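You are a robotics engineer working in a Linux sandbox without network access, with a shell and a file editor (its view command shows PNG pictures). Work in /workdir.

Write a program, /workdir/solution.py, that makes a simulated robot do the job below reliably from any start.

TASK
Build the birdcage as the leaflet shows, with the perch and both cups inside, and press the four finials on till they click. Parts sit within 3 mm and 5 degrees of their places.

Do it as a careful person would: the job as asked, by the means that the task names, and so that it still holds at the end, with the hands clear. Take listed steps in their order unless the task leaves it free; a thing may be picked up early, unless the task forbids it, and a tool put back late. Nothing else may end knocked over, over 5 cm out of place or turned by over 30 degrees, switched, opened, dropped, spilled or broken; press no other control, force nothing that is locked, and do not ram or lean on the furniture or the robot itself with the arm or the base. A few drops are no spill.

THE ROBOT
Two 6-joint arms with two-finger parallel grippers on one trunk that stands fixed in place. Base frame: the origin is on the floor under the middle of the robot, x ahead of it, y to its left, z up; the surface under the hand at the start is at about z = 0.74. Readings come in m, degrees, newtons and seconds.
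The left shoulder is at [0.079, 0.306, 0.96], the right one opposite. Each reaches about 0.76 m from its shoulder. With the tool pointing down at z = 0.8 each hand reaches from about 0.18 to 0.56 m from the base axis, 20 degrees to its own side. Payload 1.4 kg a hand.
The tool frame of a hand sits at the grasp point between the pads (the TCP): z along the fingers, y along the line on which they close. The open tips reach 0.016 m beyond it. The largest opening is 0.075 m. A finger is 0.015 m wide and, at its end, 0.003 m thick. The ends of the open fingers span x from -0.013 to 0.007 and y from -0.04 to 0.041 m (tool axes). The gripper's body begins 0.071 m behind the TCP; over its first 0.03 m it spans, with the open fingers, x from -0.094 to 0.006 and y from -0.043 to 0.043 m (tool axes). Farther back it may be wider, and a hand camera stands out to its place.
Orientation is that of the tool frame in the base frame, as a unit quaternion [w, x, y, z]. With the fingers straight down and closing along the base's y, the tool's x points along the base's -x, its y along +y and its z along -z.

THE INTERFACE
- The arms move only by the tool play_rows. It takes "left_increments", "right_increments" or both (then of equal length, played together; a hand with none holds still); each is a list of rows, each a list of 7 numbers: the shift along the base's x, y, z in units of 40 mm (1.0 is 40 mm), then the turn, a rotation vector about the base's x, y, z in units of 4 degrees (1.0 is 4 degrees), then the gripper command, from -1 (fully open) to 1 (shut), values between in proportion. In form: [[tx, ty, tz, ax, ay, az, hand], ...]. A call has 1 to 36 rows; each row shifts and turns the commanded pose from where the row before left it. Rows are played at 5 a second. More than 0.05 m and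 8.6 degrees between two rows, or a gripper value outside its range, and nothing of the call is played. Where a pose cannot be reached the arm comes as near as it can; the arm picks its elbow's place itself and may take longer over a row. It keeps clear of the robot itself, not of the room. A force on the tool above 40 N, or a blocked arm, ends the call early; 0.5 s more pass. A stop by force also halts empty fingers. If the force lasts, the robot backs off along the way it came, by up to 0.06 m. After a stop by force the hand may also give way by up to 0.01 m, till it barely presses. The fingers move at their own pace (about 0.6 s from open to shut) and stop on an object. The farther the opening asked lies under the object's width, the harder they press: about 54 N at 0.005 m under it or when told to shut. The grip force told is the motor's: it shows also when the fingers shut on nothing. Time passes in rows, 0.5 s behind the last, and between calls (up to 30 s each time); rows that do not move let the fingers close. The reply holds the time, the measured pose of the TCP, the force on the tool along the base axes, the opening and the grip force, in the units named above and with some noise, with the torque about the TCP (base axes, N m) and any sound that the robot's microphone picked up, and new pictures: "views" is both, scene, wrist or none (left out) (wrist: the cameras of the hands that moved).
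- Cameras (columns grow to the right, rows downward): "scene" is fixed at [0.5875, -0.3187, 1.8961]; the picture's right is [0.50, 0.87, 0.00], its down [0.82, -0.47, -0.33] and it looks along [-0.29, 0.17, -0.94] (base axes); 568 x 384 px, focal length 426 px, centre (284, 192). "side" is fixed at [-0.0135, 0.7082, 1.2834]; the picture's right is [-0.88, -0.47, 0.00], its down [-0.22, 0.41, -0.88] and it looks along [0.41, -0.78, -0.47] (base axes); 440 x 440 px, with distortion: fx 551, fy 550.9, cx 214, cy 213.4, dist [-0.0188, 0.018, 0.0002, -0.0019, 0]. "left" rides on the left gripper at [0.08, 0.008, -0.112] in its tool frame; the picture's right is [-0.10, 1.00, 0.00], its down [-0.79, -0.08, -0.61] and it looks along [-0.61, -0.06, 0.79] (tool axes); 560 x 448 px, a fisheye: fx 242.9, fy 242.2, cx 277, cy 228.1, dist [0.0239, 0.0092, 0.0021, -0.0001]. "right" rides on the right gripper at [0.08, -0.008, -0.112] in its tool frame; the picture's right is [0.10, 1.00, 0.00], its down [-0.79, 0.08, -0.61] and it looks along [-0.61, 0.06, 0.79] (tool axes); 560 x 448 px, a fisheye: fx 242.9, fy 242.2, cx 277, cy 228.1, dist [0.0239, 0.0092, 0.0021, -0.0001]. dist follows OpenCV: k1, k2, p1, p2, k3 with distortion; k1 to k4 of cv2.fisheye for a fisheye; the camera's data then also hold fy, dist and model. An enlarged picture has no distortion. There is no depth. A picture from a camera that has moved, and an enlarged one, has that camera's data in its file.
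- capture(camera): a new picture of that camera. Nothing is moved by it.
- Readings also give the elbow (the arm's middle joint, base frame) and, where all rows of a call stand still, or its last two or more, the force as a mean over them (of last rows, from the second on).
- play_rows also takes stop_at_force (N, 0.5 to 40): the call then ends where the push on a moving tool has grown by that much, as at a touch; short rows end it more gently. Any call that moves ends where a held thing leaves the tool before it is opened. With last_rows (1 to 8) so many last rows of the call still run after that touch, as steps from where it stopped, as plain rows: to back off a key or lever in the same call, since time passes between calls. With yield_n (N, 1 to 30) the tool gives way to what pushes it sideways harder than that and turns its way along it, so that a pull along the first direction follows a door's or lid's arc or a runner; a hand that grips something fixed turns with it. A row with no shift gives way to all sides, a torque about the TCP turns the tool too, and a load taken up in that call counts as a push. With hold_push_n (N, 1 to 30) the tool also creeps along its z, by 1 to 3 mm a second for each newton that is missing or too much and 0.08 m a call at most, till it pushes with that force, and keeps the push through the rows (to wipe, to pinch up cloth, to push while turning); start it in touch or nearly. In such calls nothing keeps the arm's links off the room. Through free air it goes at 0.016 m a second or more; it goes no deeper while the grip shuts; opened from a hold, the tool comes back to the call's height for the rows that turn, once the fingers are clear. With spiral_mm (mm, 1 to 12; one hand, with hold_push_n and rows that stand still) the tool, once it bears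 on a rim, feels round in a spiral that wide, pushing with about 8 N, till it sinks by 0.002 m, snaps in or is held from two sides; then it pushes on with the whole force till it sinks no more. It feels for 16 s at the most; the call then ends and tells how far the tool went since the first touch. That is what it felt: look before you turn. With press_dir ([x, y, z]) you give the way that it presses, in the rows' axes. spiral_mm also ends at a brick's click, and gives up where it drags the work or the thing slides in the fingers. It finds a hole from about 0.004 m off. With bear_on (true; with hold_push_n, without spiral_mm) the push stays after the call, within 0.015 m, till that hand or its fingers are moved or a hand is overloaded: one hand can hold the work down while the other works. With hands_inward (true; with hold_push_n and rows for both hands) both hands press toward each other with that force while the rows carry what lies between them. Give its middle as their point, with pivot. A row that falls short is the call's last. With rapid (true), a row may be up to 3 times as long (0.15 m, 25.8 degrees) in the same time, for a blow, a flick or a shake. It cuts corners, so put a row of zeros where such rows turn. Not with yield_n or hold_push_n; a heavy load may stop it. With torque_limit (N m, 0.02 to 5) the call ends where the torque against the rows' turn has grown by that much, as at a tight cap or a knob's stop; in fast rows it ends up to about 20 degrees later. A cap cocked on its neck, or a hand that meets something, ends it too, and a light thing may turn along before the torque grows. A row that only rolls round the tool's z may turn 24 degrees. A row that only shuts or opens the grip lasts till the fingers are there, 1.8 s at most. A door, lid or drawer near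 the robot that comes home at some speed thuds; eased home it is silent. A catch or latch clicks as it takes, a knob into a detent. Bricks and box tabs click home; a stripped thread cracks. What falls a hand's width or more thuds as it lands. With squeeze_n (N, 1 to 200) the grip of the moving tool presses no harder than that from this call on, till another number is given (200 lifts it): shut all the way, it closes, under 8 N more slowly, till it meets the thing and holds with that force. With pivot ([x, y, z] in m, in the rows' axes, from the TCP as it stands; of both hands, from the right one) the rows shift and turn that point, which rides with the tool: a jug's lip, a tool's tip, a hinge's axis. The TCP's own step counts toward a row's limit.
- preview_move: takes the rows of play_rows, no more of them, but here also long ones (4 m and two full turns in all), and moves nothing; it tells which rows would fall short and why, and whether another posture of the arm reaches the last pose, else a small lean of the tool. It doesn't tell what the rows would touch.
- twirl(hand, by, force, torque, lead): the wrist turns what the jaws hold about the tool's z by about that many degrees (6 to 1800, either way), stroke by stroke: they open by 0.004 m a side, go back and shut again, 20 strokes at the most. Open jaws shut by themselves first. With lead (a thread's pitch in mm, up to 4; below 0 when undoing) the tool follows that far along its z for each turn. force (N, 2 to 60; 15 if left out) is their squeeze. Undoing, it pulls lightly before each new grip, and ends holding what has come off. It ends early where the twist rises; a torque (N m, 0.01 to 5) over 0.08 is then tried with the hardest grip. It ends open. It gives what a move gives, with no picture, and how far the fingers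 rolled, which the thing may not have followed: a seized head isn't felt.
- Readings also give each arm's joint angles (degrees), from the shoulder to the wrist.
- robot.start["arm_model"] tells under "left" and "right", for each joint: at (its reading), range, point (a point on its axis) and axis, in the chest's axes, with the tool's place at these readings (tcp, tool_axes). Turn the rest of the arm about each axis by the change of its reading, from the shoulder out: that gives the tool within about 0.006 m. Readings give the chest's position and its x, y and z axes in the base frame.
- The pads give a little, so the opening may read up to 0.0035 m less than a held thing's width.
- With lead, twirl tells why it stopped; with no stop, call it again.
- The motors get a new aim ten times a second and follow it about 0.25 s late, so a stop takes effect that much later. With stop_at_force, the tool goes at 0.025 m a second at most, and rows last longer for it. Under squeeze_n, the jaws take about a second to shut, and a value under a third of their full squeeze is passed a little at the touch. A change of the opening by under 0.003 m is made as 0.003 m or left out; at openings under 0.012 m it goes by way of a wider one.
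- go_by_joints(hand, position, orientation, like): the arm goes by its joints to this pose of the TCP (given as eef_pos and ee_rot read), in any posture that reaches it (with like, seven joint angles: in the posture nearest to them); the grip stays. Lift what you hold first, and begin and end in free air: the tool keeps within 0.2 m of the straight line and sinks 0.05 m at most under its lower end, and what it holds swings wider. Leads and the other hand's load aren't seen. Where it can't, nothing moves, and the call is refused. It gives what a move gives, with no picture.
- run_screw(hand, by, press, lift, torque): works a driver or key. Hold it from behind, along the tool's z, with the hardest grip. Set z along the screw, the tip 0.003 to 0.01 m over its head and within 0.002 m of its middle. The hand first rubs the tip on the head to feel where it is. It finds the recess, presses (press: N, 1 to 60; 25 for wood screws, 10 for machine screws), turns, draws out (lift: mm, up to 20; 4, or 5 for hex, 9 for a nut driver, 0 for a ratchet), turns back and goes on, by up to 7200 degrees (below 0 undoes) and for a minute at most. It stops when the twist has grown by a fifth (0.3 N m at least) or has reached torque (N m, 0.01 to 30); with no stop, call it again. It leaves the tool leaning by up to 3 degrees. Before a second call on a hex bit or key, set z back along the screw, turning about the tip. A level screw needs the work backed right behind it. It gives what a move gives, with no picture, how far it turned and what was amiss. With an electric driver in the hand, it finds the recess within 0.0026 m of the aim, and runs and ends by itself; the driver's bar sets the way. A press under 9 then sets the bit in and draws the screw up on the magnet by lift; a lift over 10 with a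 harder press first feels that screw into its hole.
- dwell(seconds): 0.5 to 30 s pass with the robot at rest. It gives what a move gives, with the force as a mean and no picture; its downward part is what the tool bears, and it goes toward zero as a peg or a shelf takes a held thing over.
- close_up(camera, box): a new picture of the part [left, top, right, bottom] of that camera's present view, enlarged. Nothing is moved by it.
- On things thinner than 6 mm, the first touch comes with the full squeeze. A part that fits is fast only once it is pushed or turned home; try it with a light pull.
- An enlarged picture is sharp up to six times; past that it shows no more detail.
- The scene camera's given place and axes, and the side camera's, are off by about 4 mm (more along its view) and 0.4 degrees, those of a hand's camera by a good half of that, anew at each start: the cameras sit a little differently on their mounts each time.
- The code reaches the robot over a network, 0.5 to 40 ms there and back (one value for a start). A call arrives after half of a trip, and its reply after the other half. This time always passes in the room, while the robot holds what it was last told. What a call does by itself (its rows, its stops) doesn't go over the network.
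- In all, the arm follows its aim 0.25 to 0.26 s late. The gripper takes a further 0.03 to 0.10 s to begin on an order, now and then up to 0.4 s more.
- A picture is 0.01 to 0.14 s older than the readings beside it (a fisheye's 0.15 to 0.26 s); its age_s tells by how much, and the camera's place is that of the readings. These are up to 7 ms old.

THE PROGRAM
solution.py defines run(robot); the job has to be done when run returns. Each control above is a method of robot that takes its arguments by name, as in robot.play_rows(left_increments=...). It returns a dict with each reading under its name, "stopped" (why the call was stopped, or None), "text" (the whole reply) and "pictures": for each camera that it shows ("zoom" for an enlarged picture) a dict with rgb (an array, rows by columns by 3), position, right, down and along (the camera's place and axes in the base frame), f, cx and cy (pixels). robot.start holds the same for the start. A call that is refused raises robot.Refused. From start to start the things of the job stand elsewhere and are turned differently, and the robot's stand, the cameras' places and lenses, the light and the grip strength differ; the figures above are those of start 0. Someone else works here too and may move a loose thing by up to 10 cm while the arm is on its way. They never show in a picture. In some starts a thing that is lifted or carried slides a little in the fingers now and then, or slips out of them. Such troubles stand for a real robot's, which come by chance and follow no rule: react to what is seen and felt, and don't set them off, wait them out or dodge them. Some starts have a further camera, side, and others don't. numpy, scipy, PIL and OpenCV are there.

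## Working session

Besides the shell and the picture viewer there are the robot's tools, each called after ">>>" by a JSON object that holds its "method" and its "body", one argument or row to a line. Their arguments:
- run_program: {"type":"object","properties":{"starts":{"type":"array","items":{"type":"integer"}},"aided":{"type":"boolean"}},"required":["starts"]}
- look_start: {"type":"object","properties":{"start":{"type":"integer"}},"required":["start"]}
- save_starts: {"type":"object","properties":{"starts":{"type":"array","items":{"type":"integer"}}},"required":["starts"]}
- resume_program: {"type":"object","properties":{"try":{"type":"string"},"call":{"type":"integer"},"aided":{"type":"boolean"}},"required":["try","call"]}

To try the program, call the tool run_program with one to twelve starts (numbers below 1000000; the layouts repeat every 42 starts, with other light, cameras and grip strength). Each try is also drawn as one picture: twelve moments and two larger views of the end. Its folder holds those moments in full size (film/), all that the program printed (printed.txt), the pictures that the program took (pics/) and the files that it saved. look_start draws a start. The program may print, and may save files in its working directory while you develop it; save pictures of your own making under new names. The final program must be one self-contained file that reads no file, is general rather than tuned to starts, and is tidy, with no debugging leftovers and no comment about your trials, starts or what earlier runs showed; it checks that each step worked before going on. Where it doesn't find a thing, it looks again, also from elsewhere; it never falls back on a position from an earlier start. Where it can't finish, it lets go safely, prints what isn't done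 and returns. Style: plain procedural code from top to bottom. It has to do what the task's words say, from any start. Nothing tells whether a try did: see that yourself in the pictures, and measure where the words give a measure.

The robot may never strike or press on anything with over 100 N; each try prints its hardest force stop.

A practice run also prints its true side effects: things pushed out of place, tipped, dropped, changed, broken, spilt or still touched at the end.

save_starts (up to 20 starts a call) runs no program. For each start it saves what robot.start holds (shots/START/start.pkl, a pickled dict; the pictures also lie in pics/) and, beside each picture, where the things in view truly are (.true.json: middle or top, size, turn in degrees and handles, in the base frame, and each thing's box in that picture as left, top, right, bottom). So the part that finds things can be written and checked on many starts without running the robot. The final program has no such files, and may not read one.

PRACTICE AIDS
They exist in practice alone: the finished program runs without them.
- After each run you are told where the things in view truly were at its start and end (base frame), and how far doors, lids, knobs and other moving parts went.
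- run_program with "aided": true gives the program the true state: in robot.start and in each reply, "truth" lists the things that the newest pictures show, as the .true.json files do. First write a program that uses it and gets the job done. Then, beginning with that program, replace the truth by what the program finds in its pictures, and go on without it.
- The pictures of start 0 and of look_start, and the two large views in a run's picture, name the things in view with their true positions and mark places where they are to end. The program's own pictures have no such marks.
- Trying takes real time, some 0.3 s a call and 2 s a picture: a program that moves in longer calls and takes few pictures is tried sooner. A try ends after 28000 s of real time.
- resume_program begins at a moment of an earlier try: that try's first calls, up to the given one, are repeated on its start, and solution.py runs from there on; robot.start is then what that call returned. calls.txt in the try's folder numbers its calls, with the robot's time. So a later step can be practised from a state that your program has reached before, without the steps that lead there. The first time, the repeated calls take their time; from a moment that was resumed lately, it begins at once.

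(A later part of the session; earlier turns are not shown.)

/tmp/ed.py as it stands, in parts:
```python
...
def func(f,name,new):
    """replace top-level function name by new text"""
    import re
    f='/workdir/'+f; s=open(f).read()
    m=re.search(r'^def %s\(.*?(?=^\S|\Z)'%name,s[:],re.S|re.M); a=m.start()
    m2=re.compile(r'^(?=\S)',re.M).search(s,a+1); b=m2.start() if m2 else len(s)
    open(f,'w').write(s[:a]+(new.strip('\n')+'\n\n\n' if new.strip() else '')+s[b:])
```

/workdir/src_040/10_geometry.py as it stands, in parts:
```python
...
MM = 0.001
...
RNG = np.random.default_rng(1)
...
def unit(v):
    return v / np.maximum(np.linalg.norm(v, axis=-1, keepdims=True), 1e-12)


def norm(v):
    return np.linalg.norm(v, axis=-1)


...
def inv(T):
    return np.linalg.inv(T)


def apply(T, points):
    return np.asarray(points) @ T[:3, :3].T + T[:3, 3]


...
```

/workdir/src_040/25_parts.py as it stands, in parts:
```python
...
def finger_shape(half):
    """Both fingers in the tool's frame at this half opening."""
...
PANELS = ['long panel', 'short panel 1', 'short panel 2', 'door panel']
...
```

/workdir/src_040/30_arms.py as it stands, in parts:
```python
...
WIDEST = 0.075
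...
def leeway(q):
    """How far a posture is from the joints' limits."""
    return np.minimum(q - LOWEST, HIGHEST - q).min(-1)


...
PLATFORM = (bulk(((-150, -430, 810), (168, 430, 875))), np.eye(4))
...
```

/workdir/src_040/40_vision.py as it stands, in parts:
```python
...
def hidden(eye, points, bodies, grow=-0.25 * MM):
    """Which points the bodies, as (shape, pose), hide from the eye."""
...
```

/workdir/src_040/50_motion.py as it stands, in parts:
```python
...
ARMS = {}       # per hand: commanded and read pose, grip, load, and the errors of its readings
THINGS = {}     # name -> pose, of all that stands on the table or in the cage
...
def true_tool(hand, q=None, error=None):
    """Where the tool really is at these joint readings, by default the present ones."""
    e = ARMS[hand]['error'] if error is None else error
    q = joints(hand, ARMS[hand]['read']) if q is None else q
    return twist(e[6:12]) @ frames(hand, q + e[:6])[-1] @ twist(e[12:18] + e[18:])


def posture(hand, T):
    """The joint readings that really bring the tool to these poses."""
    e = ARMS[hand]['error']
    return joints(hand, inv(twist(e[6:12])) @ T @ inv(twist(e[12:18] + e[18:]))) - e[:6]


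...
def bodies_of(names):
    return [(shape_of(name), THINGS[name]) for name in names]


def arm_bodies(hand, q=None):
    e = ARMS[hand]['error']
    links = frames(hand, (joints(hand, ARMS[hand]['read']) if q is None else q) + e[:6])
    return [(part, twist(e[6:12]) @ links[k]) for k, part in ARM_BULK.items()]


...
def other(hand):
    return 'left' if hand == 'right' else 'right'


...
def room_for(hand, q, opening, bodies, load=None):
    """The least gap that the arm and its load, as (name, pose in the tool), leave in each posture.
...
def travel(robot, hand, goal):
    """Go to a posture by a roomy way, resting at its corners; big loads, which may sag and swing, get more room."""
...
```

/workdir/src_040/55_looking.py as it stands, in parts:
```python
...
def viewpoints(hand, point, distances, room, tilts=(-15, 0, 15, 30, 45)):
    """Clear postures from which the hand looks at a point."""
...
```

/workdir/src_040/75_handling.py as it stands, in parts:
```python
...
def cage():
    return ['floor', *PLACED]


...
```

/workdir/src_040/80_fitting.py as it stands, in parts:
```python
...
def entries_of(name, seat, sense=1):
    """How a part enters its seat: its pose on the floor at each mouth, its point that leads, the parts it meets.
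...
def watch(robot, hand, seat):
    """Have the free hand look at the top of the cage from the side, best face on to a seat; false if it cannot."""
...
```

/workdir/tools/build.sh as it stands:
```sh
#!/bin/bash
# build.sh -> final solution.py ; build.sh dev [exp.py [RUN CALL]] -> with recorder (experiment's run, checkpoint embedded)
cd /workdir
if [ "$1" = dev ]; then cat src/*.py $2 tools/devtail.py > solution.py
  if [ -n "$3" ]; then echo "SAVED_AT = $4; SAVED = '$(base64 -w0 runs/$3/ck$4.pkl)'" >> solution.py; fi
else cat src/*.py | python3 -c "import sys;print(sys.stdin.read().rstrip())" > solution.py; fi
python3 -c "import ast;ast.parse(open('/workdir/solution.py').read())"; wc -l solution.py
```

```bash
cd /workdir; python3 - <<'EOF'
exec(open('/workdir/tools/ed.py').read())
func('src/80_fitting.py','watch','''def watch(robot, hand, seat):
    """Have the free hand look at the top of the cage from the side, best face on to a seat; false if it cannot.

    It may point a little past the cage if that gives it a much better view."""
    eye, (name, held), goal = other(hand), ARMS[hand]['load'], THINGS['floor'] @ seat
    middle, lowered = apply(THINGS['floor'], (0, 0, 0.15)), arm_bodies(hand, posture(hand, goal @ inv(held)))
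    aims = (middle + np.r_[goal[:2, 3], middle[2]]) / 2 + 0.07 * np.vstack([np.zeros(3), np.eye(3), -np.eye(3)])
    groups = [viewpoints(eye, aim, (0.17, 0.21, 0.25, 0.3), 0.04, (30, 45, 60, 75)) for aim in aims]
    options = np.vstack(groups)
    clear = np.nonzero(room_for(eye, options, WIDEST, lowered) > 0.04)[0] if len(options) else []
    if not len(clear):
        return False
    options, tools = options[clear], true_tool(eye, options[clear])
    places, fingers = (tools @ ARMS[eye]['mount'])[:, :3, 3], finger_shape(ARMS[eye]['opening'] / MM / 2)
    mouths = np.array([apply(THINGS['floor'] @ pose, point) for pose, point, _ in entries_of(name, seat)])
    screens = lowered + [PLATFORM] + bodies_of(thing for thing in THINGS if thing not in cage())
    view = unit(places - mouths.mean(0))
    score = np.minimum(leeway(options), 0.4) - 2 * norm(places - middle) - 0.15 * np.abs(options[:, 5])
    score -= [hidden(lens, mouths, screens + [(fingers, T)]).mean() for lens, T in zip(places, tools)]
    score -= np.abs(view[:, 2] - 0.45) + 0.25 * (clear >= len(groups[0]))
    score += (name in PANELS) * np.minimum(np.abs(view @ goal[:3, 1]), 0.75)
    travel(robot, eye, options[np.argmax(score + RNG.normal(size=len(score)) * 0.02)])
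    return True
''')
EOF
cat src/75_handling.py; cat tools/mockall.sh; grep -n "def watch" -A12 tools/devtail.py
```

```text
# ---------------------------------------------------------------- taking and setting down

def settle(robot, hand, T):
    """Creep to a true tool pose against the joints' friction; where the fingertips bear on something, ease off."""
    for _ in range(3):
        if ARMS[hand]['force'][2] < 10 and norm(true_tool(hand)[:3, 3] - T[:3, 3]) > MM:
            play(robot, hand, [aimed(hand) + 0.6 * (posture(hand, T) - joints(hand, ARMS[hand]['read']))])
    if ARMS[hand]['force'][2] >= 10:
        unload(robot, hand)


def commanded(hand):
    return true_tool(hand, aimed(hand))


def nudge(robot, hand, move, step=0.01, **options):
    """Move the commanded pose by a motion of the world, which keeps its lead over the friction."""
    T = commanded(hand)
    return play(robot, hand, paced(hand, [aimed(hand), *posture(hand, between(T, move @ T, 4))], step), **options)


def lift(robot, hand, height, **options):
    return nudge(robot, hand, raised(commanded(hand), height) @ inv(commanded(hand)), **options)


def levers(hand):
    """How far the tool rises for a radian of each joint."""
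    heights = frames(hand, aimed(hand) + 1e-6 * np.eye(7, 6))[-1][:, 2, 3]
    return (heights[:6] - heights[6]) / 1e-6


def give(hand):
    """How far the soft joints give for each newton that the hand presses down with."""
    return (levers(hand) ** 2 / STIFFNESS).sum()


def press_down(robot, hand, depth, force):
    """Lower the hand by up to this depth, in small steps, till it bears with this force."""
    longest = np.clip(7 * give(hand), 1.5 * MM, 3.5 * MM)
    for step in np.diff(np.linspace(0, depth, int(np.ceil(max(depth, 0) / longest)) + 1)):
        if ARMS[hand]['force'][2] > force:
            break
        if play(robot, hand, posture(hand, between(commanded(hand), shift(-step * Z) @ commanded(hand), 2))):
            break


def unload(robot, hand):
    """Take back the push that the soft joints store."""
    if ARMS[hand]['force'][2] > 4:
        nudge(robot, hand, shift((ARMS[hand]['force'][2] - 2) * give(hand) * Z), 0.005)


def glance(robot, hand, names, slack, least=0.4):
    """Find things with a hand's camera, small ones also in a close-up; false if they do not show clearly."""
    cam, points = snapshot(robot, hand), corners_of(bodies_of(names))
    cams = [cam] if np.ptp(points, axis=0).max() > 0.06 else [cam, enlarged(robot, hand, cam, points)]
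    return locate(hand, cams, names, slack, least)


def see(robot, hand, names, slack, least=0.4):
    if not glance(robot, hand, names, slack, least):
        lose(names[0])


def see_rest(robot, hand, name, T):
    """Look closely at how a small part near this pose has come to rest; gives its pose, or None."""
    rests, guess = rests_of(name)[1], footing(name, T)
    favour = np.array([0.2 * (angle((guess @ rest)[:3, 2], T[:3, 2]) < 30 * DEG) for rest in rests])
    variants = [[(shape_of(name), rest)] for rest in rests]
    share, k, found = examine(robot, hand, snapshot(robot, hand), guess, variants, favour)
    return found @ rests[k] if share > 0.45 else None


def lose(name):
    """Forget a thing that is not where it was, with what stands on it, so that it is looked for anew."""
    for gone in cage() if name == 'floor' else ['rack', *racked()] if name in racked() else [name]:
        del THINGS[gone]
    raise Trouble(f'the {name} is not where it was')


def cage():
    return ['floor', *PLACED]


def see_load(hand, cams, slack=0.0):
    """Find how the load sits between the fingers: about as it was gripped, unless it has clearly slid or swung.

    Slack (mm) is given with pictures of the other hand. Only those show how far it has slid down."""
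    arm, tool = ARMS[hand], true_tool(hand)
    name, screens = arm['load'][0], [PLATFORM] + [(part, shift(-3 * MM * Z) @ T) for part, T in bodies_of(THINGS)]
    pad, T = tool @ shift(grip_of(name)['pad']), tool @ arm['gripped']

    def seen(drop, shifts, turns):
        twists = np.vstack([freedom(pad, np.hypot(shifts, slack), np.hypot(turns, slack / 3)),
                            freedom(T, turns=(0, 0, 3 * (name == 'roof')))])
        found = fit(cams, [(shape_of(name), shift(-drop * Z) @ T)], twists, screens)
        pose = found['move'] @ shift(-drop * Z) @ T
        possible = not drop or found['count'] > 25 and pose[2, 3] > arm['plan']['goal'][2, 3] - 5 * MM
        return found['share'] * possible, inv(tool) @ pose

    share, held = seen(0, (1, 0.4, 1), (0.5, 1, 0.5))
    if share < (0.72 if slack else 0.62):
        drops, shifts = ((0.002, 0.01, 0.02), (3, 0.6, 3)) if slack else ((0, 0), (1.6, 0.6, 1))
        slid = max((seen(drop, shifts, (1.2, 5, 1.2)) for drop in drops), key=lambda s: s[0])
        if slid[0] > max(share + (0.05 if slack else 0.12), 0.45):
            share, held = slid
            arm['gripped'] = held
    if share > 0.3:
        arm['load'] = (name, held)
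    if share > 0.55 and (slack or name == 'roof'):
        arm['gripped'] = held


def close_in(robot, hand, name, grasp):
    """From over a thing, come nearly down to its grasp, looking at it before and after."""
    if name in loose() and len(rests_of(name)[1]) > 1:
        expected = THINGS.pop(name)
        seen = see_rest(robot, hand, name, expected)
        if seen is not None:
            THINGS[name] = seen
        if seen is None or angle(seen[:3, 2], expected[:3, 2]) > 20 * DEG:
            raise Trouble(f'the {name} does not lie as it seemed')
    if name not in tumbled():
        see(robot, hand, [name] + [n for n in ['rack', *racked()] if name in racked() and n != name], 2.5)
    elif see_fallen(robot, hand, name, 5) > 15 * DEG:
        raise Trouble(f'the {name} does not lie as it seemed')
    line(robot, hand, raised(THINGS[name] @ grasp, 0.022))
    if name in tumbled():
        see_fallen(robot, hand, name, 1.5)
    elif name in CUPS + FINIALS:        # from so near, a glossy rim may not show; the grip tells whether it is there
        glance(robot, hand, [name], 1.0)
    else:
        see(robot, hand, [name], 1.0, 0.25 if name in racked() else 0.4)


def take(robot, plan):
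    """Come down on a thing, grip it and lift it. What the platform hides is taken where it was last seen."""
    name, hand, grasp = plan['name'], plan['hand'], plan['grasp']
    arm, grip = ARMS[hand], grip_of(name)
    park(robot, other(hand))
    arm['grip'] = 1 - 2 * (grip['opening'] + plan['wider']) / WIDEST
    travel(robot, hand, posture(hand, raised(THINGS[name] @ grasp, HOVER)))
    if hidden((true_tool(hand) @ arm['mount'])[:3, 3], corners_of(bodies_of([name])), [PLATFORM]).mean() < 0.3:
        close_in(robot, hand, name, grasp)
    line(robot, hand, THINGS[name] @ grasp, 0.01)
    settle(robot, hand, THINGS[name] @ grasp)
    press_down(robot, hand, 0.002 * toppled(name), 4)
    held = inv(true_tool(hand)) @ THINGS[name]
    set_grip(robot, hand, 0, squeeze_n=grip['squeeze'])
    if abs(arm['opening'] - grip['width'] + MM) > 3.5 * MM + plan['wider']:
        set_grip(robot, hand, grip['opening'] + plan['wider'], squeeze_n=200)
        lift(robot, hand, HOVER)
        lose(name)
    arm['gripped'] = shift((held - inv(grasp))[:3, 3] * [1, 0, 1]) @ inv(grasp)
    arm['load'] = (name, arm['gripped'])
    arm['plan'] = dict(plan, start=THINGS.pop(name), tries=0)
    if lift(robot, hand, grip['lift']):
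        raise Trouble(f'the {name} does not lift')
    if name in FALLEN:
        draw_back(robot, hand)


def let_go(robot, hand, T):
    """Open the hand, leaving its load at T, and draw it up or, from a pinch, straight back."""
    arm, name = ARMS[hand], ARMS[hand]['load'][0]
    unload(robot, hand)
    opening, back = grip_of(name)['opening'], -1.3 * true_tool(hand)[:3, 2] if toppled(name) else Z
    arm['load'], THINGS[name] = None, T
    set_grip(robot, hand, opening, squeeze_n=200)
    nudge(robot, hand, shift(0.03 * back), 0.012)


def set_down(robot, hand, goal):
    """Carry the load to a place on the table or in the rack, and let it go there once it stands."""
    arm, name = ARMS[hand], ARMS[hand]['load'][0]
    slotted = name in IN_RACK and gap(carried(goal, np.array([[0, 0, -MM, 0]])), bodies_of(['rack'])) < 0
    over, force = (0.02, 3) if slotted else (0.008, 6) if name in IN_RACK else (0.003, 3)
    if slotted and toppled(name):       # the corner under the fingers goes in first
        stile = inv(arm['load'][1])[0, 3]
        goal = goal @ about(stile * X, np.sign(stile) * 3.5 * DEG * Y)
    travel(robot, hand, posture(hand, shift(0.035 * Z) @ goal @ inv(arm['load'][1])))
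    cams = [snapshot(robot, hand)]
    if slotted:
        locate(hand, cams, ['rack', *racked()], 0.5)
    see_load(hand, cams)
    for attempt in range(12 if slotted else 1):
        stray = RNG.normal(size=3) * [1, 1, 0] * min(attempt, 2) * MM
        line(robot, hand, shift(over * Z + stray) @ goal @ inv(arm['load'][1]), 0.008)
        press_down(robot, hand, over + 0.02, force)
        if load_pose(hand)[2, 3] < goal[2, 3] + 6 * MM:
            break
    let_go(robot, hand, goal)


def put_down(robot, hand, goal):
    """Set the load on the table, and look at how it has come to rest."""
    name = ARMS[hand]['load'][0]
    set_down(robot, hand, goal)
    if name in CUPS + FINIALS:
        seen = see_rest(robot, hand, name, THINGS.pop(name))
        if seen is not None:
            THINGS[name] = seen
    elif name in tumbled():
        see_fallen(robot, hand, name, 3)
    else:
        see(robot, hand, [name], 3)


def pull_floor(robot, plan):
    """Hook the fingertips into a recess and slide the floor over the table; it then has to be found anew."""
    hand = plan['hand']
    park(robot, other(hand))
    ARMS[hand]['grip'] = 1 - 2 * 0.004 / WIDEST
    travel(robot, hand, posture(hand, shift(0.03 * Z) @ THINGS['floor'] @ plan['hook']))
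    see(robot, hand, ['floor'], 2.5)
    line(robot, hand, THINGS['floor'] @ plan['hook'], 0.008)
    settle(robot, hand, THINGS['floor'] @ plan['hook'])
    del THINGS['floor']
    nudge(robot, hand, shift(plan['way']), 0.006, stop_at_force=25)
    nudge(robot, hand, shift(-0.008 * unit(plan['way'])))
    nudge(robot, hand, shift(HOVER * Z))
    line(robot, hand, shift(0.03 * Z) @ commanded(hand))


def draw_back(robot, hand):
    """Raise a hand, with what it holds, till it is clear of everything."""
    arm = ARMS[hand]
    unload(robot, hand)
    heights = np.arange(0, 0.2, 0.01)
    q = posture(hand, np.array([raised(commanded(hand), h) for h in heights]))
    count = np.argmax(np.r_[leeway(q) < 0, True])
    room = room_for(hand, q[:count], arm['opening'], surroundings(hand), arm['load']) if count else [0]
    height = heights[np.argmax(np.minimum(room, 0.012))]
    if height and lift(robot, hand, height, stop_at_force=20) and arm['load']:
        let_go(robot, hand, load_pose(hand))        # it is stuck fast


#!/bin/bash
cd /workdir; export OMP_NUM_THREADS=1 OPENBLAS_NUM_THREADS=1
cp solution.py /tmp/sol_mock.py; cp tools/mock.py /tmp/mock_copy.py
echo ${@:-$(seq 0 41)} | tr ' ' '\n' | xargs -P2 -I{} sh -c 'python3 /tmp/mock_copy.py {} 2>&1 | tr "\n" " " | cut -c1-330; echo' | grep --line-buffered .
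```

```bash
cd /workdir; tools/build.sh; python3 tools/lint.py; tools/build.sh dev ""; timeout 550 tools/mockall.sh 23 2 10 5
```

```text
2349 solution.py
unused top: ['run']
grip_of shadows {'lift'}
triple blanks 0 ends ' PLACED))\n    withdraw(robot)\n'
2494 solution.py
start 23: clock 963.4999999999953 calls 865 cpu 111 takes 25 [320.  -0. 740.]/0 
start 2: clock 940.4999999999957 calls 835 cpu 116 takes 22 [300. 100. 740.]/-90 
start 10: clock 858.8999999999968 calls 783 cpu 102 takes 21 [320.  20. 740.]/0 
start 5: clock 900.9999999999962 calls 818 cpu 132 takes 23 [320. -60. 740.]/0 
```

```bash
cd /workdir; cp -r src src_041
```

```text
(no output)
```

>>> {"method": "run_program", "body": {
  "starts": [191,142,143,150]
}}

```text
start 191: the program ran to its end; ended at 1493 s after 1009 calls; force stops 0; side effects: none; picture: runs/041_start191/film.png
truly, at the start (base frame, m): cage floor middle [0.382, -0.165, 0.752], turned -87.0 degrees; grooved post middle [0.387, 0.371, 0.829], turned -90.0 degrees; grooved post middle [0.443, 0.371, 0.829], turned -90.0 degrees; grooved post middle [0.387, 0.319, 0.829], turned -90.0 degrees; grooved post middle [0.443, 0.319, 0.829], turned -90.0 degrees; perch middle [0.3, 0.335, 0.787], turned -90.0 degrees; seed cup middle [0.337, 0.05, 0.756], turned -41.0 degrees; water cup middle [0.491, -0.013, 0.756], turned -5.0 degrees; short panel middle [0.405, 0.259, 0.81], turned 0.0 degrees; short panel middle [0.405, 0.213, 0.81], turned 0.0 degrees; long plain panel middle [0.405, 0.167, 0.81], turned 0.0 degrees; door panel middle [0.405, 0.121, 0.81], turned 0.0 degrees; cage roof middle [0.504, -0.448, 0.78], turned -59.0 degrees; finial middle [0.553, -0.05, 0.749], turned 117.0 degrees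; finial middle [0.185, -0.286, 0.749], turned -176.0 degrees; finial middle [0.55, -0.145, 0.749], turned -70.0 degrees
truly, at the end (base frame, m): cage floor middle [0.324, -0.018, 0.752], turned 0.0 degrees; grooved post middle [0.233, 0.047, 0.831], turned -90.0 degrees; grooved post middle [0.415, -0.083, 0.831], turned 90.0 degrees; grooved post middle [0.234, -0.084, 0.831], turned 0.0 degrees; grooved post middle [0.414, 0.047, 0.831], turned -179.0 degrees; perch middle [0.323, 0.0, 0.789], turned -180.0 degrees; seed cup middle [0.274, -0.046, 0.772], turned -145.0 degrees; water cup middle [0.373, -0.045, 0.772], turned -177.0 degrees; short panel middle [0.234, -0.019, 0.828], turned -90.0 degrees; short panel middle [0.414, -0.017, 0.828], turned -89.0 degrees; long plain panel middle [0.324, 0.047, 0.828], turned 0.0 degrees; door panel middle [0.325, -0.083, 0.828], turned 0.0 degrees; cage roof middle [0.324, -0.018, 0.935], turned 1.0 degrees; finial middle [0.232, 0.047, 0.915], turned 61.0 degrees; finial middle [0.148, -0.366, 0.749], turned 69.0 degrees; finial middle [0.234, -0.084, 0.915], turned 29.0 degrees
Given up: out of reach: finial 4. Not fitted: finial 4
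clock 1493.3 calls 1009 cpu 405

start 142: the program ran to its end; ended at 1356 s after 964 calls; force stops 0; side effects: none; picture: runs/041_start142/film.png
truly, at the start (base frame, m): cage floor middle [0.367, -0.026, 0.752], turned -93.0 degrees; grooved post middle [0.387, 0.371, 0.829], turned -90.0 degrees; grooved post middle [0.443, 0.371, 0.829], turned -90.0 degrees; grooved post middle [0.387, 0.319, 0.829], turned -90.0 degrees; grooved post middle [0.443, 0.319, 0.829], turned -90.0 degrees; perch middle [0.3, 0.335, 0.787], turned -90.0 degrees; seed cup middle [0.498, -0.025, 0.756], turned 173.0 degrees; water cup middle [0.357, -0.221, 0.756], turned 10.0 degrees; short panel middle [0.405, 0.259, 0.81], turned 0.0 degrees; short panel middle [0.405, 0.213, 0.81], turned 0.0 degrees; long plain panel middle [0.405, 0.167, 0.81], turned 0.0 degrees; door panel middle [0.405, 0.121, 0.81], turned 0.0 degrees; cage roof middle [0.571, -0.431, 0.78], turned -145.0 degrees; finial middle [0.231, 0.042, 0.749], turned -51.0 degrees; finial middle [0.397, -0.161, 0.749], turned -164.0 degrees; finial middle [0.232, -0.113, 0.749], turned -19.0 degrees
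truly, at the end (base frame, m): cage floor middle [0.322, 0.001, 0.752], turned 0.0 degrees; grooved post middle [0.413, 0.066, 0.831], turned -180.0 degrees; grooved post middle [0.413, -0.064, 0.831], turned 90.0 degrees; grooved post middle [0.233, -0.065, 0.831], turned 0.0 degrees; grooved post middle [0.233, 0.066, 0.831], turned -90.0 degrees; perch middle [0.322, 0.019, 0.789], turned -180.0 degrees; seed cup middle [0.273, -0.028, 0.772], turned -129.0 degrees; water cup middle [0.372, -0.027, 0.772], turned -6.0 degrees; short panel middle [0.233, 0.001, 0.828], turned -90.0 degrees; short panel middle [0.413, 0.002, 0.828], turned -90.0 degrees; long plain panel middle [0.323, 0.066, 0.828], turned 0.0 degrees; door panel middle [0.323, -0.064, 0.828], turned 0.0 degrees; cage roof middle [0.323, 0.001, 0.935], turned 0.0 degrees; finial middle [0.232, -0.065, 0.915], turned 178.0 degrees; finial middle [0.233, 0.066, 0.915], turned 16.0 degrees; finial middle [0.414, 0.066, 0.915], turned -105.0 degrees
clock 1356.4 calls 964 cpu 319

start 143: the program ran to its end; ended at 1329 s after 917 calls; force stops 0; side effects: none; picture: runs/041_start143/film.png
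truly, at the start (base frame, m): cage floor middle [0.389, 0.011, 0.752], turned 177.0 degrees; grooved post middle [0.487, 0.421, 0.829], turned -90.0 degrees; grooved post middle [0.543, 0.421, 0.829], turned -90.0 degrees; grooved post middle [0.487, 0.369, 0.829], turned -90.0 degrees; grooved post middle [0.543, 0.369, 0.829], turned -90.0 degrees; perch middle [0.4, 0.385, 0.787], turned -90.0 degrees; seed cup middle [0.442, -0.141, 0.756], turned -125.0 degrees; water cup middle [0.594, -0.296, 0.756], turned -77.0 degrees; short panel middle [0.505, 0.309, 0.81], turned 0.0 degrees; short panel middle [0.505, 0.263, 0.81], turned 0.0 degrees; long plain panel middle [0.505, 0.217, 0.81], turned 0.0 degrees; door panel middle [0.505, 0.171, 0.81], turned 0.0 degrees; cage roof middle [0.429, -0.419, 0.78], turned -73.0 degrees; finial middle [0.367, 0.183, 0.749], turned 120.0 degrees; finial middle [0.532, -0.055, 0.749], turned -131.0 degrees; finial middle [0.467, -0.197, 0.749], turned -93.0 degrees
truly, at the end (base frame, m): cage floor middle [0.308, 0.079, 0.752], turned 90.0 degrees; grooved post middle [0.373, -0.011, 0.831], turned 90.0 degrees; grooved post middle [0.372, 0.17, 0.831], turned -180.0 degrees; grooved post middle [0.243, -0.011, 0.831], turned 0.0 degrees; grooved post middle [0.242, 0.169, 0.831], turned -90.0 degrees; perch middle [0.289, 0.079, 0.789], turned 90.0 degrees; seed cup middle [0.336, 0.029, 0.772], turned -155.0 degrees; water cup middle [0.336, 0.129, 0.772], turned 0.0 degrees; short panel middle [0.308, -0.011, 0.828], turned 0.0 degrees; short panel middle [0.307, 0.169, 0.828], turned 0.0 degrees; long plain panel middle [0.242, 0.08, 0.828], turned -90.0 degrees; door panel middle [0.372, 0.08, 0.828], turned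 -90.0 degrees; cage roof middle [0.308, 0.079, 0.935], turned 90.0 degrees; finial middle [0.372, 0.17, 0.915], turned 106.0 degrees; finial middle [0.242, 0.169, 0.915], turned -1.0 degrees; finial middle [0.373, -0.011, 0.915], turned 0.0 degrees
clock 1328.8 calls 917 cpu 337

start 150: the program ran to its end; ended at 1374 s after 956 calls; force stops 0; side effects: none; picture: runs/041_start150/film.png
truly, at the start (base frame, m): cage floor middle [0.256, -0.079, 0.752], turned -90.0 degrees; grooved post middle [0.387, 0.321, 0.829], turned -90.0 degrees; grooved post middle [0.443, 0.321, 0.829], turned -90.0 degrees; grooved post middle [0.387, 0.269, 0.829], turned -90.0 degrees; grooved post middle [0.443, 0.269, 0.829], turned -90.0 degrees; perch middle [0.3, 0.285, 0.787], turned -90.0 degrees; seed cup middle [0.479, -0.026, 0.756], turned -164.0 degrees; water cup middle [0.455, -0.194, 0.756], turned -96.0 degrees; short panel middle [0.405, 0.209, 0.81], turned 0.0 degrees; short panel middle [0.405, 0.163, 0.81], turned 0.0 degrees; long plain panel middle [0.405, 0.117, 0.81], turned 0.0 degrees; door panel middle [0.405, 0.071, 0.81], turned 0.0 degrees; cage roof middle [0.339, -0.502, 0.78], turned -159.0 degrees; finial middle [0.502, -0.339, 0.749], turned 75.0 degrees; finial middle [0.474, -0.105, 0.749], turned -138.0 degrees; finial middle [0.428, -0.085, 0.749], turned -136.0 degrees
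truly, at the end (base frame, m): cage floor middle [0.326, -0.056, 0.752], turned -180.0 degrees; grooved post middle [0.416, 0.01, 0.831], turned -180.0 degrees; grooved post middle [0.417, -0.12, 0.831], turned 90.0 degrees; grooved post middle [0.236, -0.121, 0.831], turned 0.0 degrees; grooved post middle [0.236, 0.009, 0.831], turned -90.0 degrees; perch middle [0.326, -0.074, 0.789], turned 0.0 degrees; seed cup middle [0.376, -0.028, 0.772], turned -58.0 degrees; water cup middle [0.276, -0.029, 0.772], turned 54.0 degrees; short panel middle [0.236, -0.056, 0.828], turned -90.0 degrees; short panel middle [0.416, -0.055, 0.828], turned -90.0 degrees; long plain panel middle [0.327, -0.121, 0.828], turned 0.0 degrees; door panel middle [0.326, 0.009, 0.828], turned 0.0 degrees; cage roof middle [0.326, -0.056, 0.935], turned 0.0 degrees; finial middle [0.417, 0.01, 0.915], turned 148.0 degrees; finial middle [0.236, -0.121, 0.915], turned 32.0 degrees; finial middle [0.417, -0.12, 0.915], turned 95.0 degrees
clock 1374.0 calls 956 cpu 314
```

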